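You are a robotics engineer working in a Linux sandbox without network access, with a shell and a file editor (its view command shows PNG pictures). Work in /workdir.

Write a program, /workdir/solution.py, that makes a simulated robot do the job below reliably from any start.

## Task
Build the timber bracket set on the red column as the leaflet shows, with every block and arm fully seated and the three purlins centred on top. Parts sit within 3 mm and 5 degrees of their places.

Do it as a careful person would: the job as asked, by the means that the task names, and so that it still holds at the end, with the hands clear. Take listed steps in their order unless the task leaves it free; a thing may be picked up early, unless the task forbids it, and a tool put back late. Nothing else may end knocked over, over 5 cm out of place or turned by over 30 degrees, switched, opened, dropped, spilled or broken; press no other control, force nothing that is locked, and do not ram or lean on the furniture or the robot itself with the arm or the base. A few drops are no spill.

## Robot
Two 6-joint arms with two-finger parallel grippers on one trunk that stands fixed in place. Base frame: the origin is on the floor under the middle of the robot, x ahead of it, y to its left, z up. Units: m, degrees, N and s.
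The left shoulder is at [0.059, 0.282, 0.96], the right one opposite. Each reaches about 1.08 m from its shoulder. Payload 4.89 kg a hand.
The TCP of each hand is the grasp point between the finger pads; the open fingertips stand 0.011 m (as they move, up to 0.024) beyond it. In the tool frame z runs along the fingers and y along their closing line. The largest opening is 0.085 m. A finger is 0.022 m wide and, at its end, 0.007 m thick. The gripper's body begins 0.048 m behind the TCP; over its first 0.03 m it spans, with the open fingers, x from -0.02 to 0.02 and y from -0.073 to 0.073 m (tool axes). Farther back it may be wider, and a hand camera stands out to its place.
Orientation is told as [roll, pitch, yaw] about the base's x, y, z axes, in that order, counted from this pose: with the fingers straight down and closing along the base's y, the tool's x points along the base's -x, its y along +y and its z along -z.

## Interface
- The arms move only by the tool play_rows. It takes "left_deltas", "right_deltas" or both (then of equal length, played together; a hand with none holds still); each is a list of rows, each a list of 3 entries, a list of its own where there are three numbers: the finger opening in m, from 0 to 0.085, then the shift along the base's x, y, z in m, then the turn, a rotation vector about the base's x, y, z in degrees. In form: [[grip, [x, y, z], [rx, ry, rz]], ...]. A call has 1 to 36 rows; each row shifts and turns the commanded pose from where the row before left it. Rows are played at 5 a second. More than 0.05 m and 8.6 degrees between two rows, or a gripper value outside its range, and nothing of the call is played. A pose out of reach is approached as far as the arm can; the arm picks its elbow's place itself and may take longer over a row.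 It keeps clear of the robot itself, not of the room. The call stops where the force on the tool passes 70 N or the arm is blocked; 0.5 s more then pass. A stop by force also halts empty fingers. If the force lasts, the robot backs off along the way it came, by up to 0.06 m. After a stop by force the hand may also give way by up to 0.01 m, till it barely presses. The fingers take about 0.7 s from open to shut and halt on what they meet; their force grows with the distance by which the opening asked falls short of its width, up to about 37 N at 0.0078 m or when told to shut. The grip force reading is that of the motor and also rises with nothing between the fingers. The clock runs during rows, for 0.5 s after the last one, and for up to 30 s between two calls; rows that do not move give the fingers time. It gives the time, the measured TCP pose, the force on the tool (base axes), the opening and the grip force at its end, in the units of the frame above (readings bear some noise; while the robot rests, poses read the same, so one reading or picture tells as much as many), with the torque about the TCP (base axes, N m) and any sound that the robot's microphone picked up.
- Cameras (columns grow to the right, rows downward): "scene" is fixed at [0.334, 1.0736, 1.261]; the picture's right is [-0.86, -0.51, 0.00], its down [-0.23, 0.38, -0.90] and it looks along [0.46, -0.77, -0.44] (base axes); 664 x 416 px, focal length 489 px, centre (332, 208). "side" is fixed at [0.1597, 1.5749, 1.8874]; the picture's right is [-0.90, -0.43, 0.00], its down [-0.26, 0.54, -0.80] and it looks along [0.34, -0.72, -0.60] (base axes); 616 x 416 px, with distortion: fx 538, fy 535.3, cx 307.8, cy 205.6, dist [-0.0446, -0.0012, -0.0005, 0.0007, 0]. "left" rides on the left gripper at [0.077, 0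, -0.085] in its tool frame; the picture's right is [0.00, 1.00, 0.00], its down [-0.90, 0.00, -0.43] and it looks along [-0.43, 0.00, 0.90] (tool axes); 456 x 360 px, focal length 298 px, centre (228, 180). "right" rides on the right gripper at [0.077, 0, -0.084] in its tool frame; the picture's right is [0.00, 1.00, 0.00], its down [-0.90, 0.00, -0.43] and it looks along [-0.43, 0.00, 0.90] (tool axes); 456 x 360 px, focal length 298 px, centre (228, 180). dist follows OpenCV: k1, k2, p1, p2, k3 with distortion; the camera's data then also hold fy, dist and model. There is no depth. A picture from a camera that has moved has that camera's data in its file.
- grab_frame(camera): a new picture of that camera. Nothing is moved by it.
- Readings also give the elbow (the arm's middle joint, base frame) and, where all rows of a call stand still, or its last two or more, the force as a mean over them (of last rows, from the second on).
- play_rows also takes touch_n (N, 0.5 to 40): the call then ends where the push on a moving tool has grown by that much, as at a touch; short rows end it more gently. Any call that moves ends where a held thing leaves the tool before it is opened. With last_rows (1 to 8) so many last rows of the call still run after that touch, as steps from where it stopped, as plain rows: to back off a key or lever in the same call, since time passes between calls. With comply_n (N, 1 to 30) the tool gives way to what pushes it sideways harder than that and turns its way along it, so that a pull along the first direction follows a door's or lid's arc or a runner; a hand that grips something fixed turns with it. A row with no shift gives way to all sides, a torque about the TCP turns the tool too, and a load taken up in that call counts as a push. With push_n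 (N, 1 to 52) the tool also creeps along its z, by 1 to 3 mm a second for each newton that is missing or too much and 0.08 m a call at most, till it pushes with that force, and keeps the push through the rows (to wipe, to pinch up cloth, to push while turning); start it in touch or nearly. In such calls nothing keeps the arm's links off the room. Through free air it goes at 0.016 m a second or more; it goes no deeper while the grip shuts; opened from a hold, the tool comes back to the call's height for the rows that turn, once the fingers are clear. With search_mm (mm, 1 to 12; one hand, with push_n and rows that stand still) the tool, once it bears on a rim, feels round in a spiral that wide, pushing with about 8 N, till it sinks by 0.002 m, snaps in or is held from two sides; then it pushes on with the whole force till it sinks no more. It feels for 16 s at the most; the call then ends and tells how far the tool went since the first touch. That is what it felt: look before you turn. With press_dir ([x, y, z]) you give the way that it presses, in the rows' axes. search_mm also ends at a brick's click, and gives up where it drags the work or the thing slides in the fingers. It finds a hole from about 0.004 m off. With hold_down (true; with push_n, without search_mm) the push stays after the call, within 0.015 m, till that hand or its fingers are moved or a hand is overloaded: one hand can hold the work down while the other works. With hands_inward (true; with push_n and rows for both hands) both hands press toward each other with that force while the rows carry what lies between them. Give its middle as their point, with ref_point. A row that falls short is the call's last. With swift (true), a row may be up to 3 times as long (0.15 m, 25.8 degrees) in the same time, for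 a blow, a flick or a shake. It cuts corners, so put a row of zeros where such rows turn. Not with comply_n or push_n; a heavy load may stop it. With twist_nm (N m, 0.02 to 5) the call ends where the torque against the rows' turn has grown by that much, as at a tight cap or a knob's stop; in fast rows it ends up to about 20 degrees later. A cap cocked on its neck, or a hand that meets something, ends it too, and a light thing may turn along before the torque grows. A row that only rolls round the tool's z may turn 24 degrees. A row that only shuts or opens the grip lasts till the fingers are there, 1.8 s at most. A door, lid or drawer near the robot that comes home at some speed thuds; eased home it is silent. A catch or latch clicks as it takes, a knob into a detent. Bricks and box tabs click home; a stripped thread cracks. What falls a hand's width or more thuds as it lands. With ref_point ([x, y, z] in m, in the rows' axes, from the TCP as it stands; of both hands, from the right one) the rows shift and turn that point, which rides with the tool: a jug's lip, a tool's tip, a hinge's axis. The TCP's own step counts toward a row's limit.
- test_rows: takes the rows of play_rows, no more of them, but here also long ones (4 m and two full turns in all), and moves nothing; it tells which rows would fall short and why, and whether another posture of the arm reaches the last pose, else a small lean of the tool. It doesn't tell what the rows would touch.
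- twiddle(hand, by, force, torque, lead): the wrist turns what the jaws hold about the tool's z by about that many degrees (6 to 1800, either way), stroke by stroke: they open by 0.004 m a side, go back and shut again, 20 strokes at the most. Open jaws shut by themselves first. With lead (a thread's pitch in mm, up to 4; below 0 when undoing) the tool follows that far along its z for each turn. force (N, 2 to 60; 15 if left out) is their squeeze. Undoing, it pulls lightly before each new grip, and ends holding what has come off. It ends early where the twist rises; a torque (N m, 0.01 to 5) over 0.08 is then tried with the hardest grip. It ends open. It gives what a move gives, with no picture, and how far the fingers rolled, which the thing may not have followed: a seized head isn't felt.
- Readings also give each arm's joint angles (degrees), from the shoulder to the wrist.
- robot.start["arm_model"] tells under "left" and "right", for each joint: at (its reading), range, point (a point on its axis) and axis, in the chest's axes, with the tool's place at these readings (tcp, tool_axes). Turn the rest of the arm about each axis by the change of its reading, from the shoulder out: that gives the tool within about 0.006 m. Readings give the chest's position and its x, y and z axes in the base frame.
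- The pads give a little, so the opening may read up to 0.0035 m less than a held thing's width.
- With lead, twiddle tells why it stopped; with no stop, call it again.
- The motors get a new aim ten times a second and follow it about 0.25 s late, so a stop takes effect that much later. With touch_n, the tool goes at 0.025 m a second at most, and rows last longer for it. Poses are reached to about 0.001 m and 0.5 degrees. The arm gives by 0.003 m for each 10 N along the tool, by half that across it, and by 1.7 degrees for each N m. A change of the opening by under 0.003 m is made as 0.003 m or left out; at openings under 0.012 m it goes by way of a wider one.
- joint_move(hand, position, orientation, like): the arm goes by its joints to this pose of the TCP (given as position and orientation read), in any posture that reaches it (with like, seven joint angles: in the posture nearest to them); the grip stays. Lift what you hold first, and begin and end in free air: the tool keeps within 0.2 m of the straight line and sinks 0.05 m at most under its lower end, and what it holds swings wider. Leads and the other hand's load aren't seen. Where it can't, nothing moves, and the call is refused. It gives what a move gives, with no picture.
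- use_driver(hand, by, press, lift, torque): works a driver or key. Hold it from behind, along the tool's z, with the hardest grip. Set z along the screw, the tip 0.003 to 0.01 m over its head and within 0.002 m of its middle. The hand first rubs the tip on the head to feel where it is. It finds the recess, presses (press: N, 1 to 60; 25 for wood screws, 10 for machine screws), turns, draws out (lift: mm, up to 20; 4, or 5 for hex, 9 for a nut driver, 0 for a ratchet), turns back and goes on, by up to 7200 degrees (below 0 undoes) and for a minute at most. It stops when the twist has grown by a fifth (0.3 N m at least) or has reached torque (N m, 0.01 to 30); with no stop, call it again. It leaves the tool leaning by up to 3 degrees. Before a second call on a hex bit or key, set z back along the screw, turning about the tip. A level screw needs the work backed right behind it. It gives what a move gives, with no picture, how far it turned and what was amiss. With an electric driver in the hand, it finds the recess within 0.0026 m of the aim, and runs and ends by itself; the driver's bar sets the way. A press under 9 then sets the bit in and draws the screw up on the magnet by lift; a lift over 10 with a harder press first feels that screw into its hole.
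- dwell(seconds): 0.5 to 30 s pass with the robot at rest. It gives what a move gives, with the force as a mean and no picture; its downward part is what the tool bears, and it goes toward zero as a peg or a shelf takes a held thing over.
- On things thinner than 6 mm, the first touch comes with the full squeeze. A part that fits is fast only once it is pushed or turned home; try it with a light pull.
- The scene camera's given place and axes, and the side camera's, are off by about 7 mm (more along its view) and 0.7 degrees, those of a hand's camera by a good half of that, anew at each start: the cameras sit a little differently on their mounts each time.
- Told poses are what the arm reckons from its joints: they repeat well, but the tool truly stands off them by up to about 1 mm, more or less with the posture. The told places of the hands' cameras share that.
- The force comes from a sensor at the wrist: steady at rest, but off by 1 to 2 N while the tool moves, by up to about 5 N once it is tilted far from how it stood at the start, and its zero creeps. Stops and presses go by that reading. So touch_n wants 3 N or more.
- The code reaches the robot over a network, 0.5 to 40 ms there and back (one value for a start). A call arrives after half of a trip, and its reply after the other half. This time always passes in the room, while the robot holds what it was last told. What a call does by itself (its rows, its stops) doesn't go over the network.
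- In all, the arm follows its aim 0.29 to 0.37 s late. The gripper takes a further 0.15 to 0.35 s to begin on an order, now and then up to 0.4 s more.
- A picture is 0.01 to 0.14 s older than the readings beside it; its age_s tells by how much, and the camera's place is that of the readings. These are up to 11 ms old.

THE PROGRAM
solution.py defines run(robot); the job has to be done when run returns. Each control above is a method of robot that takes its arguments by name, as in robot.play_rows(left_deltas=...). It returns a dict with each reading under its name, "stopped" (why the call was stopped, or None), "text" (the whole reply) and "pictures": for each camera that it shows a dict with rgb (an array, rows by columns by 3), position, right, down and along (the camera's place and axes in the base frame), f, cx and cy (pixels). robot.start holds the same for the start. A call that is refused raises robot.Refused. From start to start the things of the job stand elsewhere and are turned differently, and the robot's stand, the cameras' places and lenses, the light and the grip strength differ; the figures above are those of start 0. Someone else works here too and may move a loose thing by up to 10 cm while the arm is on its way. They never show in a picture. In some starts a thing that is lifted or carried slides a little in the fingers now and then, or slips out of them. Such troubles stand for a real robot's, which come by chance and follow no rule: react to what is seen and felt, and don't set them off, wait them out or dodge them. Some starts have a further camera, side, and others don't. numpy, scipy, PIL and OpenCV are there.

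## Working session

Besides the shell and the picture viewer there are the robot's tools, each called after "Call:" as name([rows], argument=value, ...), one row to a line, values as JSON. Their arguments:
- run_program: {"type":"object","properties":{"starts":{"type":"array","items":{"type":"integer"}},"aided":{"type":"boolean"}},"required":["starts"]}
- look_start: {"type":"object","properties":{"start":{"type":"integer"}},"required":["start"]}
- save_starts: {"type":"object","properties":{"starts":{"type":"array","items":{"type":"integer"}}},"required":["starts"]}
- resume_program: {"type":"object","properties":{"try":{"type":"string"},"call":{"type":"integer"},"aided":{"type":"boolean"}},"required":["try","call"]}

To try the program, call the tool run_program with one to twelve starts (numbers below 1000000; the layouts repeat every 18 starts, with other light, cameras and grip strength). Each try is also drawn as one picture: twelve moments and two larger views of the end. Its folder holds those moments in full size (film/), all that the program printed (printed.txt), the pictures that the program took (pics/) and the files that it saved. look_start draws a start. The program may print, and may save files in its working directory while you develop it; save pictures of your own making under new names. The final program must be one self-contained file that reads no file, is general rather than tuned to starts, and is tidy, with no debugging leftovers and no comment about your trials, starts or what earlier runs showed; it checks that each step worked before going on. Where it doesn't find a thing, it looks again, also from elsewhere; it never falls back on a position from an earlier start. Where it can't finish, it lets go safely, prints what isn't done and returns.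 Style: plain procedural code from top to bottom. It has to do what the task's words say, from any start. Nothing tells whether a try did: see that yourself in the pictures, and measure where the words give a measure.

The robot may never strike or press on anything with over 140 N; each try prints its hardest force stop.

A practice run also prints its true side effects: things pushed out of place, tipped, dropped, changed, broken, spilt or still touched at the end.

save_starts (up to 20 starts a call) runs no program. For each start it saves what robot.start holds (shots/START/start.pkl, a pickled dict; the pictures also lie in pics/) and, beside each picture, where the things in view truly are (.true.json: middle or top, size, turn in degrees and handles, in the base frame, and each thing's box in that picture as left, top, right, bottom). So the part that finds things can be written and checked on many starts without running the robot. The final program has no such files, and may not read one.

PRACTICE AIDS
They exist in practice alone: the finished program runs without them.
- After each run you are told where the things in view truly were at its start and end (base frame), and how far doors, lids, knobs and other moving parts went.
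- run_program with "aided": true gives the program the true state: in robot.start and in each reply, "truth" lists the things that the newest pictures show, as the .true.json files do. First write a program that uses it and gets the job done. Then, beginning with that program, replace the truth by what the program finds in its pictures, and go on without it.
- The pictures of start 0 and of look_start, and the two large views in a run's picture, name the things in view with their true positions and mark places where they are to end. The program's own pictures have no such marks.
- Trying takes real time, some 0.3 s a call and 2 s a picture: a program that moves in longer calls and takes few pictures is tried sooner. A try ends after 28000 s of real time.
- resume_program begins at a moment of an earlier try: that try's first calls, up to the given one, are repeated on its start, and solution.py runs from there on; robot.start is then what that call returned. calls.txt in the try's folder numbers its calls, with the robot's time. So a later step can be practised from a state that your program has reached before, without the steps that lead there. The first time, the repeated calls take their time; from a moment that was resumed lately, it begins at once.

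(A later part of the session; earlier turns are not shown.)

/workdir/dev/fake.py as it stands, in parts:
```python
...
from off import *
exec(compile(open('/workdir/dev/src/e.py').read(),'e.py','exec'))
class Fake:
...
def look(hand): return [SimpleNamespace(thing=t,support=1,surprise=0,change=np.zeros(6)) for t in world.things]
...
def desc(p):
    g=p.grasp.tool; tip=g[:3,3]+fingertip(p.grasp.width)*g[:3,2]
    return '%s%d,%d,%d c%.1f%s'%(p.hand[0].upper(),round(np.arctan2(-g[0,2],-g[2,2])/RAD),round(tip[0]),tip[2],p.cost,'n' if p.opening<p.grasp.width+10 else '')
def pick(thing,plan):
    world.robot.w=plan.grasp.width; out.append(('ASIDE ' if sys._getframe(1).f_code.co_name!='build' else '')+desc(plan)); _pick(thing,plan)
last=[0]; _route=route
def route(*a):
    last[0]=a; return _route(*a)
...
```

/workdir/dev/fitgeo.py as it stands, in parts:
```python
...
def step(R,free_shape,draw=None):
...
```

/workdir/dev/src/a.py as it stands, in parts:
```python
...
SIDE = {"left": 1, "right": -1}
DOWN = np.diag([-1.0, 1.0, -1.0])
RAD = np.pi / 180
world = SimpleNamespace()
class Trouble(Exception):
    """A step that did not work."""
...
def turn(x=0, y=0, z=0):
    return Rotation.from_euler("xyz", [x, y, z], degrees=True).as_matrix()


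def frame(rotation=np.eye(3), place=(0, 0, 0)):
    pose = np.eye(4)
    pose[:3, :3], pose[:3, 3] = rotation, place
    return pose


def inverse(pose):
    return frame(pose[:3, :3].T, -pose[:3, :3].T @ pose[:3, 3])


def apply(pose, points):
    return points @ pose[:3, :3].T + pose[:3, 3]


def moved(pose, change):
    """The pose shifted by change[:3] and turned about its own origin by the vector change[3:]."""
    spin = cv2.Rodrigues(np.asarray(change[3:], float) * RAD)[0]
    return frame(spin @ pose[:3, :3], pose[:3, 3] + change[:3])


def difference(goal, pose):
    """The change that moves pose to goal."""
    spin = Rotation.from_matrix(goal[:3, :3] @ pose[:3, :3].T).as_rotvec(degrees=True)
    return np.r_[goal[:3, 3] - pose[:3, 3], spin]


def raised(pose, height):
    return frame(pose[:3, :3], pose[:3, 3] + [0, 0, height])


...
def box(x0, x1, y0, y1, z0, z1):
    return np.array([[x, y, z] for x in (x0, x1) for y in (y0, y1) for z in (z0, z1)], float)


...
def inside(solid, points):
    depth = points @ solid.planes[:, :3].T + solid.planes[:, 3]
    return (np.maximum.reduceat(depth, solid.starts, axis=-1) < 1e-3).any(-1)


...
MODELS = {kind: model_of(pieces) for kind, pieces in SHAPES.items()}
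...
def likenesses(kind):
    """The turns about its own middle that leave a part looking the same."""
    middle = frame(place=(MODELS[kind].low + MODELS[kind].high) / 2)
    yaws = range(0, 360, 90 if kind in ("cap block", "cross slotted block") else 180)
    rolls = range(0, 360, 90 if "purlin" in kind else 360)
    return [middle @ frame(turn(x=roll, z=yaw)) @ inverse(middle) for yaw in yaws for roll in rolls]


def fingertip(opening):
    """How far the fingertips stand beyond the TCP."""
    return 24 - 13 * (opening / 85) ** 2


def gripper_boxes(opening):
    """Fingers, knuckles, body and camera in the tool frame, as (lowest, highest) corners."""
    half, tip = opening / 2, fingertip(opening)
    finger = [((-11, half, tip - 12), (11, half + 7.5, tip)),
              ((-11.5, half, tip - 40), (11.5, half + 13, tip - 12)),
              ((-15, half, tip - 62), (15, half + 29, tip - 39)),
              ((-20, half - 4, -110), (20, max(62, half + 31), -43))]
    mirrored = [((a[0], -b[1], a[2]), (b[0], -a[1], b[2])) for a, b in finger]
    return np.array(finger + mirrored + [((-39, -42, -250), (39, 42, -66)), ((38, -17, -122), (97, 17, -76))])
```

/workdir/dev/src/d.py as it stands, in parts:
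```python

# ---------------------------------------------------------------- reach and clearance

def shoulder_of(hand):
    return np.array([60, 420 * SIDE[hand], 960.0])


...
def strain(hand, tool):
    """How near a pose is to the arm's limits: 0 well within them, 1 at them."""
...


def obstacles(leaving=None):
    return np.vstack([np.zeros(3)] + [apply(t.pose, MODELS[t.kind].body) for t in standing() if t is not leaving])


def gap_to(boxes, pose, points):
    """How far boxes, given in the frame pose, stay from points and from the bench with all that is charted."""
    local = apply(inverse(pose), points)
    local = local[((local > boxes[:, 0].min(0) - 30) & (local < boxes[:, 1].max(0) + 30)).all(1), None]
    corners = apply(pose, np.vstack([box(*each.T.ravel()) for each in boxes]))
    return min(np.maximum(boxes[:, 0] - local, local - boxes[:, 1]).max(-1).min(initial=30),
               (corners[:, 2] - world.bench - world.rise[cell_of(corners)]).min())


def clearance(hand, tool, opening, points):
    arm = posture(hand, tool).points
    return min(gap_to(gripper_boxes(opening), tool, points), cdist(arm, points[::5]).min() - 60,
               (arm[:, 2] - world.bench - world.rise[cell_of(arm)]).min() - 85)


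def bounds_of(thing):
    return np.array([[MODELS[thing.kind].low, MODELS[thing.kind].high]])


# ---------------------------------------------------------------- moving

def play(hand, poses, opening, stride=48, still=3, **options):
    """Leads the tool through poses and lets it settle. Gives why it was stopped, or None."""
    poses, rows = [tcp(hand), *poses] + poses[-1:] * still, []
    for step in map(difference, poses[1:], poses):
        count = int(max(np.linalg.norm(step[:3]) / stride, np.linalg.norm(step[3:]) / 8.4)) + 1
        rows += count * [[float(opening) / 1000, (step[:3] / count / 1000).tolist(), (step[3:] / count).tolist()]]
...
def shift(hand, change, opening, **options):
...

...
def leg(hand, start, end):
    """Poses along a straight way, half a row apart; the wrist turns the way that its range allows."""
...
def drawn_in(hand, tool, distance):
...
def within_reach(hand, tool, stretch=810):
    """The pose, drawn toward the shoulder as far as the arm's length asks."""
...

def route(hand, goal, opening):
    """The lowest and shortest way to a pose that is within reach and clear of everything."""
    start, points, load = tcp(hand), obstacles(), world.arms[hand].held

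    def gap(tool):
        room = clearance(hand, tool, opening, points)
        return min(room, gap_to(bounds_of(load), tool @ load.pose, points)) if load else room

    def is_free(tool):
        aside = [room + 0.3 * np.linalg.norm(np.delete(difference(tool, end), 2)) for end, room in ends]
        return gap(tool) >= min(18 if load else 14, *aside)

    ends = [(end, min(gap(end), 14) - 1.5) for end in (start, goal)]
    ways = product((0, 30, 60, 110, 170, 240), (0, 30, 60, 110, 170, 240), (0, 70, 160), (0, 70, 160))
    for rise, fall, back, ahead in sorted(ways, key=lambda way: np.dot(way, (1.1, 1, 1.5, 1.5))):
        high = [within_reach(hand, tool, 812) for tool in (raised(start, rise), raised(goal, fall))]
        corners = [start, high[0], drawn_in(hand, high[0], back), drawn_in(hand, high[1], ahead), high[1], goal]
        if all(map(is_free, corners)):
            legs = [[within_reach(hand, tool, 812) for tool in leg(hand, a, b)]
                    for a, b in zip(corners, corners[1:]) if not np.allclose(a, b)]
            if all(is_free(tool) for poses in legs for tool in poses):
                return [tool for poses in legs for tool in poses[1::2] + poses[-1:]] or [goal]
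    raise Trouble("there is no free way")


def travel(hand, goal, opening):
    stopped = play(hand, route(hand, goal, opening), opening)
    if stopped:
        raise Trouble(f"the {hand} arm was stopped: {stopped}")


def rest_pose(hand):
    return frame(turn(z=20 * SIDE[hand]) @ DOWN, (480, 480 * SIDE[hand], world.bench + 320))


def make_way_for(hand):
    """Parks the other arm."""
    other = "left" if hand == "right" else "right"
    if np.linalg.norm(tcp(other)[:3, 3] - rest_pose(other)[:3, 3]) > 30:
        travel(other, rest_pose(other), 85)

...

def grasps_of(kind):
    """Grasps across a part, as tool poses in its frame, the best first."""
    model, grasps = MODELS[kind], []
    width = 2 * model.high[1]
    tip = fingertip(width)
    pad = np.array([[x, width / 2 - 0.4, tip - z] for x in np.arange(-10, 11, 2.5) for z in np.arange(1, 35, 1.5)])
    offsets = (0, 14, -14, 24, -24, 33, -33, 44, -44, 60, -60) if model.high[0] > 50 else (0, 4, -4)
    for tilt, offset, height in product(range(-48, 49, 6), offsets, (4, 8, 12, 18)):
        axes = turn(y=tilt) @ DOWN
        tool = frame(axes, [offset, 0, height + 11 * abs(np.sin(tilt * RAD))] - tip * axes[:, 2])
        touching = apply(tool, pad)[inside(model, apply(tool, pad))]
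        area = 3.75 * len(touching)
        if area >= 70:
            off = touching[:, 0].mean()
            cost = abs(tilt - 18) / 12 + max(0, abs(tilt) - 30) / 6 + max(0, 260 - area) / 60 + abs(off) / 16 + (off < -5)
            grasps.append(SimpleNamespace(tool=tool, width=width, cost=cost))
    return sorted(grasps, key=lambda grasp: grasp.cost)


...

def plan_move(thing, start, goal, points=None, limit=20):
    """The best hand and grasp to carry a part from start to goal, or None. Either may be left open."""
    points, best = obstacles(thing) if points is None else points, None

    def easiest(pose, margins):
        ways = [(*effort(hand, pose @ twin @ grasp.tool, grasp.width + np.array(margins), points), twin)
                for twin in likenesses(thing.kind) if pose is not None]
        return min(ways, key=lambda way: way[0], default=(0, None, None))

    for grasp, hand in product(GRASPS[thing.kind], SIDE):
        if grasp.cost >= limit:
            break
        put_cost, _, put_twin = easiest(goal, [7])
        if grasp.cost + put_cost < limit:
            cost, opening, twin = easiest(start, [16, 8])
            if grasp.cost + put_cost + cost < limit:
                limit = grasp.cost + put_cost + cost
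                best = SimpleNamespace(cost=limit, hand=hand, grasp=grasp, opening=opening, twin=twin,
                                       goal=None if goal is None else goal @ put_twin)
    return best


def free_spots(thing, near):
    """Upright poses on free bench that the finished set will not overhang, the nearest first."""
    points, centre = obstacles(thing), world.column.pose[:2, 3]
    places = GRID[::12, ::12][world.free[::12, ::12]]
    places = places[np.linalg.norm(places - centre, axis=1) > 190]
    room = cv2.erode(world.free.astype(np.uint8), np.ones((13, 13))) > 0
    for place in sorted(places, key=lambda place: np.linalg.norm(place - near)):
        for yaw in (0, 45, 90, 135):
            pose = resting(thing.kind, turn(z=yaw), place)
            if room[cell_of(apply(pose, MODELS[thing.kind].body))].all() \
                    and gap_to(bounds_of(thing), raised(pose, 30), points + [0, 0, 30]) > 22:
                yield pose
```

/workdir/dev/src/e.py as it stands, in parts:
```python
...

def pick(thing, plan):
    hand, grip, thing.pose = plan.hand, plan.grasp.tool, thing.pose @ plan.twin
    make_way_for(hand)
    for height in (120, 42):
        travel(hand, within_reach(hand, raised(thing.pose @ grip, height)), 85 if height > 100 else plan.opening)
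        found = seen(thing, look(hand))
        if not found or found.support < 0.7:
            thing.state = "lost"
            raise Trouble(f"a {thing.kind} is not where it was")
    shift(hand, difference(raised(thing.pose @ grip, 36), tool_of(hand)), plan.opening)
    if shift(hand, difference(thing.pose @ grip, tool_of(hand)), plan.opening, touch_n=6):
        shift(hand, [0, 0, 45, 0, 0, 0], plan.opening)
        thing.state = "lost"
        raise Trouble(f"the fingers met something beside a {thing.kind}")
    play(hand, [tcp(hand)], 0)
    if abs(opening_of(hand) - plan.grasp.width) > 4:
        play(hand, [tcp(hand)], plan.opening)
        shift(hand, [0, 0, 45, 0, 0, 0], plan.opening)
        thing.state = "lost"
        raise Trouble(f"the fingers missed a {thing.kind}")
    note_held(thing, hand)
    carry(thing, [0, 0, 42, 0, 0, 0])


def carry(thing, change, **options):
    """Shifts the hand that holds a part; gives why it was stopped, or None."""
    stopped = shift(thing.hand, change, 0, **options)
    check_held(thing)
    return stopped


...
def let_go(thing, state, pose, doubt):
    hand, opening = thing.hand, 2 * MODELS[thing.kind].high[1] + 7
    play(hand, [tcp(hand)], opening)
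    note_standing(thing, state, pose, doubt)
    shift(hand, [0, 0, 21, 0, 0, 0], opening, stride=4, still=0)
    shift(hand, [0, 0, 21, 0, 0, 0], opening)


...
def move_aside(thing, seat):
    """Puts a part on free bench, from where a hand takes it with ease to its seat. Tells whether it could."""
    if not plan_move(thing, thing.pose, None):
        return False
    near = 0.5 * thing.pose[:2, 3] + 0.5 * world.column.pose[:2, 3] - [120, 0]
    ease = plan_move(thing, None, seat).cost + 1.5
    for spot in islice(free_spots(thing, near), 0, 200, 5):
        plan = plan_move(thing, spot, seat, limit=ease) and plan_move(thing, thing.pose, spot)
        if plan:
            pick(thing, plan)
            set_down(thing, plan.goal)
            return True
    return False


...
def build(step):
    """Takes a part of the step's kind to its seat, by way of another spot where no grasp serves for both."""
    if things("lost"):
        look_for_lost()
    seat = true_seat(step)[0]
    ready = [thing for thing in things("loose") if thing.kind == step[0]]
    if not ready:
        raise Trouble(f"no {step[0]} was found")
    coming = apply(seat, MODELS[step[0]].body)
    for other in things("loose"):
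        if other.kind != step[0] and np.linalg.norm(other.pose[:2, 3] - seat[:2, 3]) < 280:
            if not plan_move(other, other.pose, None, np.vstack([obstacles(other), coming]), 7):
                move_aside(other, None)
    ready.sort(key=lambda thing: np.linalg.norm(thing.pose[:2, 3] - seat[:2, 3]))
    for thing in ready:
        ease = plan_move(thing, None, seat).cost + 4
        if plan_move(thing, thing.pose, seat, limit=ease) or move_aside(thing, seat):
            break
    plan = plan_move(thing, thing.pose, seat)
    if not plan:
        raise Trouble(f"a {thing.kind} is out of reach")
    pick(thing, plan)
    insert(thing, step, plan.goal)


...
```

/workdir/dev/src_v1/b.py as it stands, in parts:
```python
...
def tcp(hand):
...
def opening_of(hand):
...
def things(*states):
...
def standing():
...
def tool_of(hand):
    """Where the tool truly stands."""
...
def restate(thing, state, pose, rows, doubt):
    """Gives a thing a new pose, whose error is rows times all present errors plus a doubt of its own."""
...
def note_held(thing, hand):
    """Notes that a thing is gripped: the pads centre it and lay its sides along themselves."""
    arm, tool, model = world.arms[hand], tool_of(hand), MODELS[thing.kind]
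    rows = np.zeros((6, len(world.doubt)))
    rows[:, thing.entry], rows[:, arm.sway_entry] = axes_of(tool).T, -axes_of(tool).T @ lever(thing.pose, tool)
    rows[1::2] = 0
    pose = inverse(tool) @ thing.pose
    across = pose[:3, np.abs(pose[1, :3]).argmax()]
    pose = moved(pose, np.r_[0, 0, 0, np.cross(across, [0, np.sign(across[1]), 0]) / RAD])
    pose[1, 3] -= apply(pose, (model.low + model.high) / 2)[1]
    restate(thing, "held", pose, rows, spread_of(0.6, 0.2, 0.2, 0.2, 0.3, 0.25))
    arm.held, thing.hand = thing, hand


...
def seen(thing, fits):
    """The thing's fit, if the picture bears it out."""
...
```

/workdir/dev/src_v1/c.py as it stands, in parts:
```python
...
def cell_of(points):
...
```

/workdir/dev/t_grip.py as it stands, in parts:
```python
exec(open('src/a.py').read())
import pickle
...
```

View /workdir/dev/a.png

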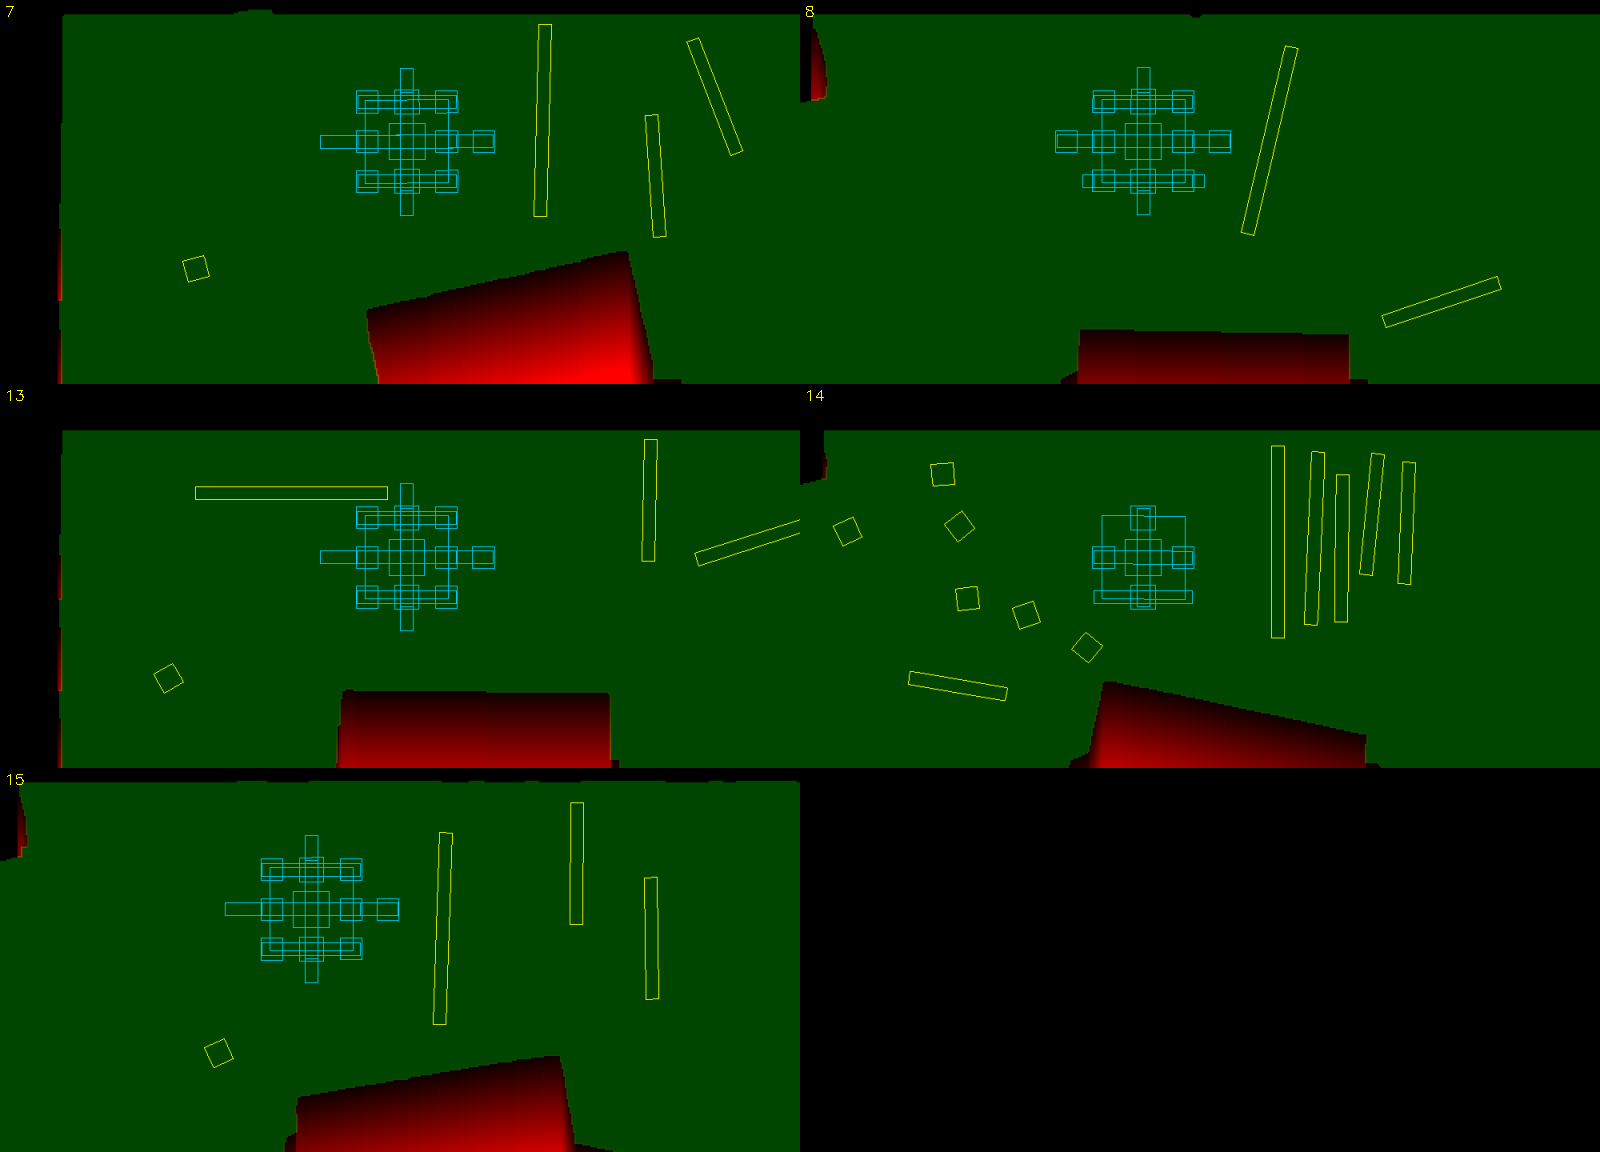

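```bash
cd /workdir/dev; python3 - <<'E'
s=open('src/a.py').read()
s=s.replace('def gripper_boxes(opening):','@cache\ndef gripper_boxes(opening):')
open('src/a.py','w').write(s)

s=open('src/d.py').read()
old=s[s.index('def obstacles('):s.index('def clearance(')]
new='''def obstacles(leaving=None):
    return np.vstack([np.zeros(3)] + [apply(t.pose, MODELS[t.kind].body) for t in standing() if t is not leaving])


def overhangs():
    """The built parts, drawn downward: a hand that is clear of these can rise a little way."""
    tops = [apply(t.pose, MODELS[t.kind].body[::2]) for t in things("built")]
    return np.vstack([np.zeros(3)] + [top - [0, 0, drop] for top in tops for drop in (LIFT / 2, LIFT)])


def corners_of(boxes):
    return np.where(box(0, 1, 0, 1, 0, 1) > 0, boxes[:, 1:], boxes[:, :1]).reshape(-1, 3)


def gap_between(boxes, points):
    """How far points stay from boxes, up to 30 mm."""
    near = points[((points > boxes[:, 0].min(0) - 30) & (points < boxes[:, 1].max(0) + 30)).all(1), None]
    return np.maximum(boxes[:, 0] - near, near - boxes[:, 1]).max(-1).min(initial=30)


def height_over_bench(points):
    return (points[:, 2] - world.bench - world.rise[cell_of(points)]).min()


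def gap_to(boxes, pose, points):
    """How far boxes, given in the frame pose, stay from points and from the bench with all that is charted."""
    return min(gap_between(boxes, apply(inverse(pose), points)), height_over_bench(apply(pose, corners_of(boxes))))


'''
s=s.replace(old,new)
s=s.replace('''cdist(arm, points[::5]).min() - 60,
               (arm[:, 2] - world.bench - world.rise[cell_of(arm)]).min() - 85)''','''cdist(arm, points[::5]).min() - 60,
               height_over_bench(arm) - 85)''')
s=s.replace('''# ---------------------------------------------------------------- reach and clearance
''','''# ---------------------------------------------------------------- reach and clearance

LIFT = 42  # how far a hand comes straight down to a part, and rises with it

''')
old=s[s.index('def route('):s.index('def travel(')]
new='''def route(hand, goal, opening):
    """The lowest and shortest way to a pose that is within reach and clear of everything."""
    start, points, load = tcp(hand), obstacles(), world.arms[hand].held

    def gap(tool):
        room = clearance(hand, tool, opening, points)
        return min(room, gap_to(bounds_of(load), tool @ load.pose, points)) if load else room

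    def is_free(tool):
        aside = [room + 0.2 * np.linalg.norm(np.delete(difference(tool, end), 2)) for end, room in ends]
        return gap(tool) >= min(18 if load else 14, *aside)

    def legs_between(corners):
        """The legs from corner to corner, or None where they are not free."""
        corners = [within_reach(hand, tool, 812) for tool in corners]
        legs = []
        for a, b in zip(corners, corners[1:]) if all(map(is_free, corners)) else []:
            legs += [] if np.allclose(a, b) else [[within_reach(hand, tool, 812) for tool in leg(hand, a, b)]]
        return legs if all(is_free(tool) for poses in legs for tool in poses) else None

    def way_out(end):
        """The nearest pose beside an end of the way from which the hand can rise."""
        besides = (frame(place=turn(z=angle) @ [distance, 0, 0]) @ end
                   for distance in (0, 20, 45, 80, 130) for angle in range(0, 360, 45 if distance else 360))
        return next((tool for tool in besides if legs_between([end, tool, raised(tool, 170)])), end)

    if np.abs(difference(goal, start)).max() < 3:
        return [goal]
    ends = [(end, min(gap(end) - 1.5, 6)) for end in (start, goal)]
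    first, last = way_out(start), way_out(goal)
    ways = product((0, 30, 60, 110, 170, 240), (0, 30, 60, 110, 170, 240), (0, 70, 160), (0, 70, 160))
    for rise, fall, back, ahead in sorted(ways, key=lambda way: np.dot(way, (1.1, 1, 1.5, 1.5))):
        one, two = raised(first, rise), raised(last, fall)
        legs = legs_between([start, first, one, drawn_in(hand, one, back), drawn_in(hand, two, ahead), two, last, goal])
        if legs:
            return [tool for poses in legs for tool in poses[1::2] + poses[-1:]]
    raise Trouble("there is no free way")


'''
s=s.replace(old,new)
old=s[s.index('def grasps_of('):s.index('def plan_move(')]
new='''def grasps_from_above(kind, stance, extra):
    """Grasps across a part that is turned to this stance, as tool poses in the part's own frame."""
    model, grasps = MODELS[kind], []
    ends = np.array([model.low, np.minimum(model.high, [999, 999, 30 if "arm" in kind else 999])]) @ stance.T
    low, high = ends.min(0), ends.max(0)
    width, base = round(high[1] - low[1]), frame(stance.T) @ frame(place=[*(low + high)[:2] / 2, low[2]])
    tip = fingertip(width)
    pad = np.array([[x, width / 2 - 0.4, tip - z] for x in np.arange(-10, 11, 2.5) for z in np.arange(1, 35, 1.5)])
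    offsets = (0, 14, -14, 24, -24, 33, -33, 44, -44, 60, -60) if high[0] > 50 else (0, 4, -4)
    for tilt, offset, height in product(range(-48, 49, 6), offsets, (4, 8, 12, 18)):
        axes = turn(y=tilt) @ DOWN
        tool = base @ frame(axes, [offset, 0, height + 11 * abs(np.sin(tilt * RAD))] - tip * axes[:, 2])
        touching = [side[inside(model, side)] for side in (apply(tool, pad), apply(tool, pad * [1, -1, 1]))]
        area = 3.75 * min(map(len, touching))
        if area >= 70 and gap_between(gripper_boxes(width + 1), apply(inverse(tool), model.body)) > 0:
            off = apply(inverse(base), touching[0])[:, 0].mean()
            cost = abs(tilt - 18) / 12 + max(0, abs(tilt) - 30) / 6 + max(0, 260 - area) / 60 + abs(off) / 16 + (off < -5)
            grasps.append(SimpleNamespace(tool=tool, width=width, cost=cost + extra))
    return grasps


@cache
def grasps_of(kind):
    """All grasps of a part, however it may lie, the best first."""
    stances = [(np.eye(3), 0)] + ([] if "purlin" in kind else [(turn(x=180), 0)])
    if kind == "bearing block":
        stances += [(turn(z=90), 1.5), (turn(x=180, z=90), 1.5)]
    if "arm" in kind or kind == "beam":
        stances += [(turn(x=90), 0)]
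    return sorted((grasp for stance in stances for grasp in grasps_from_above(kind, *stance)), key=lambda grasp: grasp.cost)


def effort(hand, tool, openings, points):
    """What speaks against standing at a grasp with one of these openings, and the opening to take."""
    if tool[2, 2] > -0.55 or abs(tool[2, 1]) > 0.2 or (load := max(strain(hand, tool), strain(hand, raised(tool, LIFT)))) > 1:
        return np.inf, None
    costs = [3 * load + 0.4 * k + (max(0, 6 - gap) / 2 if gap > 1.5 else np.inf)
             for k, gap in enumerate(clearance(hand, tool, opening, points) for opening in openings)]
    return min(costs), openings[np.argmin(costs)]


'''
s=s.replace(old,new)
old=s[s.index('def plan_move('):s.index('def free_spots(')]
new='''def plan_move(thing, start, goal, limit=20, skew=0, coming=np.zeros((0, 3))):
    """The best hand and grasp to carry a part from start to goal, or None; either may be left open.

    With a skew the fingers come at the part askew, and turn it by that angle as they shut.
    """
    points, best = np.vstack([obstacles(thing), overhangs(), coming]), None
    turned = None if start is None else moved(start, np.array([0, 0, 0, 0, 0, skew]))
    around = np.vstack([points, apply(start, MODELS[thing.kind].body)]) if skew else points
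    if skew and gap_between(bounds_of(thing), apply(inverse(turned), points)) < 5:
        return None

    def easiest(pose, openings, points):
        ways = [(*effort(hand, pose @ twin @ grasp.tool, openings, points), pose @ twin)
                for twin in likenesses(thing.kind) if pose is not None]
        return min(ways, key=lambda way: way[0], default=(0, None, None))

    for grasp, hand in product(grasps_of(thing.kind), SIDE):
        if grasp.cost >= limit:
            break
        put_cost, _, end = easiest(goal, [grasp.width + 7], points)
        if grasp.cost + put_cost < limit:
            cost, opening, taken = easiest(turned, [85] if skew else [grasp.width + 16, grasp.width + 8], around)
            if grasp.cost + put_cost + cost < limit:
                limit = grasp.cost + put_cost + cost
                best = SimpleNamespace(cost=limit, hand=hand, grasp=grasp, opening=opening, goal=end,
                                       grip=None if start is None else inverse(start) @ taken)
    return best


'''
s=s.replace(old,new)
open('src/d.py','w').write(s)

s=open('src/e.py').read()
old=s[s.index('def pick('):s.index('def carry(')]
new='''def pick(thing, plan):
    hand, grip = plan.hand, plan.grip @ plan.grasp.tool
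    make_way_for(hand)
    travel(hand, raised(thing.pose @ grip, LIFT), plan.opening)
    found = seen(thing, look(hand))
    if not found or found.support < 0.7:
        thing.state = "lost"
        raise Trouble(f"a {thing.kind} is not where it was")
    shift(hand, difference(raised(thing.pose @ grip, LIFT - 6), tool_of(hand)), plan.opening)
    if shift(hand, difference(thing.pose @ grip, tool_of(hand)), plan.opening, touch_n=6):
        shift(hand, [0, 0, LIFT, 0, 0, 0], plan.opening)
        thing.state = "lost"
        raise Trouble(f"the fingers met something beside a {thing.kind}")
    play(hand, [tcp(hand)], 0)
    if abs(opening_of(hand) - plan.grasp.width) > 4:
        play(hand, [tcp(hand)], plan.opening)
        shift(hand, [0, 0, LIFT, 0, 0, 0], plan.opening)
        thing.state = "lost"
        raise Trouble(f"the fingers missed a {thing.kind}")
    thing.pose, thing.grasp = thing.pose @ plan.grip, plan.grasp
    note_held(thing, hand)
    carry(thing, [0, 0, LIFT, 0, 0, 0])


'''
s=s.replace(old,new)
s=s.replace("hand, opening = thing.hand, 2 * MODELS[thing.kind].high[1] + 7","hand, opening = thing.hand, thing.grasp.width + 7")
s=s.replace('''    if not plan_move(thing, thing.pose, None):
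        return False
''','''    skew = next((skew for skew in (0, 20, -20, 35, -35) if plan_move(thing, thing.pose, None, skew=skew)), None)
    if skew is None:
        return False
''').replace("and plan_move(thing, thing.pose, spot)","and plan_move(thing, thing.pose, spot, skew=skew)")
s=s.replace("np.vstack([obstacles(other), coming]), 7)","7, coming=coming)")
s=s.replace("    coming = apply(seat, MODELS[step[0]].body)\n","    coming = np.vstack([apply(raised(seat, -drop), MODELS[step[0]].body) for drop in (0, LIFT / 2, LIFT)])\n")
open('src/e.py','w').write(s)

s=open('src/b.py').read()
old=s[s.index('    pose = inverse(tool) @ thing.pose\n'):s.index('    restate(thing, "held"')]
new='''    pose, meant = inverse(tool) @ thing.pose, inverse(thing.grasp.tool)
    pose = moved(pose, np.r_[0, 0, 0, np.cross(pose[:3, :3] @ meant[1, :3], [0, 1, 0]) / RAD])
    pose[1, 3] -= apply(pose, thing.grasp.tool[:3, 3])[1]
'''
s=s.replace(old,new).replace("arm, tool, model = world.arms[hand], tool_of(hand), MODELS[thing.kind]","arm, tool = world.arms[hand], tool_of(hand)")
open('src/b.py','w').write(s)
s=open('fake.py').read()
s=s.replace("+desc(plan)); _pick","+desc(plan)+(' skew' if plan.opening==85 else '')); _pick")
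open('fake.py','w').write(s)
E
export OMP_NUM_THREADS=1 OPENBLAS_NUM_THREADS=1
(timeout 570 python3 fake.py "range(0,16,2)" > o1.txt 2>&1 &  timeout 570 python3 fake.py "range(1,16,2)" > o2.txt 2>&1; wait); cat o1.txt o2.txt | sed 's/[LR]18,-4,11 c0.1/./g; s/[LR]18,0,7 c0.[47]/./g; s/[LR]18,44,15 c3.0/./g;s/[LR]18,1\?4,1\?[57] c1.7/./g'
```

```text
0 [820. 160.] 30s cpu 698s sim ASIDE L-12,0,10 c2.6 | . | . | . | . | . | . | . | ASIDE R30,24,17 c6.1 | . | . | . | L12,-33,14 c3.4 | . | . | L24,-4,8 c0.8 | R30,4,9 c2.5 | ASIDE . | . | R18,0,7 c0.5 | . | . | .
2 [770.  60.] 24s cpu 624s sim . | L6,24,19 c3.7 | . | L12,-4,10 c1.5 | . | R18,4,7 c3.8 | . | L30,24,17 c3.0 | . | . | L18,-33,15 c3.3 | R30,-4,9 c3.3 | . | R18,-4,7 c0.5 | . | L24,-4,8 c0.7 | . | . | . | .
4 [820. 109.] 37s cpu 693s sim L18,-4,11 c1.5 | . | R18,33,21 c3.3 | . | . | ASIDE L30,14,17 c6.1 | . | . | . | . | . | L12,-33,14 c3.6 | ASIDE R24,-4,12 c2.8 | . | . | R30,-4,9 c4.0 | L18,4,11 c0.7 | ASIDE . | . | R18,-4,11 c0.2 | L24,0,8 c1.9 | . | L-12,0,6 c3.4
6 [770.  60.] 28s cpu 668s sim . | . | . | R30,0,9 c1.3 | . | . | . | . | ASIDE R18,14,11 c3.5 skew | . | . | L18,24,11 c3.3 | ASIDE R18,0,11 c3.5 | . | R18,4,7 c0.4 | R18,-4,7 c0.1 | . | R30,-4,9 c1.1 | . | . | . | L12,0,6 c0.8
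8 [770.  10.] 22s cpu 604s sim . | . | L18,33,21 c3.3 | L24,-4,8 c0.6 | . | . | . | . | . | . | L18,-33,15 c2.9 | . | . | . | . | R24,-4,8 c0.5 | . | . | ASIDE L30,0,9 c3.6 skew | . | L18,33,7 c2.5
10 [770.  61.] 32s cpu 643s sim . | . | R30,33,17 c5.2 | . | R18,4,7 c0.4 | . | . | L30,24,17 c3.9 | . | . | L18,-33,15 c3.3 | ASIDE R-6,0,9 c2.9 | L18,-4,11 c0.5n | . | R30,0,9 c3.1 | . | R30,-4,9 c2.4 | . | . | . | L18,33,7 c2.5
12 [770.  60.] 62s cpu 633s sim . | . | . | L18,4,7 c0.4 | . | . | . | R24,14,16 c2.7 | . | . | L18,-33,15 c3.3 | R30,-4,9 c2.9 | . | R24,-4,8 c0.7 | . | R30,-4,9 c1.1 | . | ASIDE L12,44,10 c7.1 | . | . | L18,33,7 c2.7
14 [820.  10.] 34s cpu 673s sim . | . | L0,24,18 c4.9 | . | R18,0,11 c0.4 | . | . | R30,33,13 c3.9 | ASIDE R24,0,8 c4.3 skew | . | L18,0,7 c1.5n | L18,-33,15 c3.6n | ASIDE R36,4,10 c5.4 | L30,-4,9 c1.1 | R-6,0,9 c2.1 | R0,0,7 c4.3 | . | L24,-4,8 c0.8 | . | L30,0,9 c3.2 | . | .
1 [820.  10.] 35s cpu 630s sim . | . | . | R24,-4,8 c0.5 | R24,-4,8 c3.4 | ASIDE R30,4,9 c6.5 | . | R30,4,9 c5.4 | L30,14,17 c3.1 | R0,24,18 c3.0 | L18,0,7 c1.5n | L18,24,11 c3.0 | L30,-4,9 c1.1 | . | R30,-4,9 c2.2 | . | R30,-4,9 c2.4 | . | L30,0,9 c3.2 | . | R24,14,8 c1.9
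3 [770. 160.] 25s cpu 608s sim . | . | . | . | . | L18,4,7 c1.8 | . | . | L18,-33,21 c4.5 | L18,0,7 c1.5n | L18,-33,15 c2.9 | L18,4,7 c2.6 | . | R30,-4,9 c2.1 | R24,-4,8 c0.5 | L18,-4,11 c2.4 | . | . | . | .
5 [820. 110.] 58s cpu 687s sim . | . | L18,44,15 c4.4 | L18,4,7 c0.4 | . | R30,4,9 c5.2 | . | L30,24,17 c5.3 | R30,24,17 c3.9 | ASIDE L30,60,17 c5.1 | . | L12,-33,14 c3.6 | ASIDE R18,-4,11 c0.6 | . | . | R0,0,8 c4.4 | R24,-4,8 c0.7 | L30,-4,9 c3.1 | . | L24,0,8 c1.4 | . | .
7 [770. 110.] 24s cpu 685s sim . | . | L6,33,19 c3.8 | . | . | . | . | L12,24,14 c2.1 | L18,24,15 c1.9 | . | L18,-33,15 c2.9 | ASIDE R18,-4,11 c0.7 | . | . | ASIDE R0,0,7 c6.2 | L18,0,11 c0.2 | . | R30,-4,9 c3.3 | . | . | . | .
9 [770.  60.] 22s cpu 605s sim . | . | . | R24,4,8 c1.7 | . | . | . | . | . | . | L18,24,11 c3.3 | . | . | R18,4,7 c2.1 | . | R30,-4,9 c1.1 | R24,-4,8 c0.5 | . | . | .
11 [770.   9.] 19s cpu 601s sim . | . | . | R18,0,11 c0.3 | R18,-4,11 c0.2 | . | . | . | R30,24,17 c2.8 | . | L18,-33,15 c2.9 | R24,-4,8 c2.3 | . | . | . | R18,0,7 c0.5 | . | . | . | L18,0,7 c0.9
13 [820. 109.] 37s cpu 756s sim ASIDE R0,0,9 c8.0 | . | . | . | L12,-4,10 c0.6 | . | . | ASIDE R-30,-4,9 c10.9 | . | . | . | ASIDE L12,60,10 c6.9 | . | L12,-33,14 c3.6 | ASIDE . | . | . | R30,-4,9 c4.0 | R24,-4,8 c0.7 | ASIDE R0,0,7 c4.5 | . | . | L24,0,8 c1.4 | . | L18,0,7 c0.5
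15 [770. -40.] 18s cpu 602s sim . | . | . | R0,0,7 c3.8 | . | . | R18,4,7 c2.7 | . | . | . | L18,-33,15 c2.9 | R24,-4,8 c0.5 | . | . | R18,0,7 c0.2 | . | . | L24,0,8 c1.3 | . | .
```

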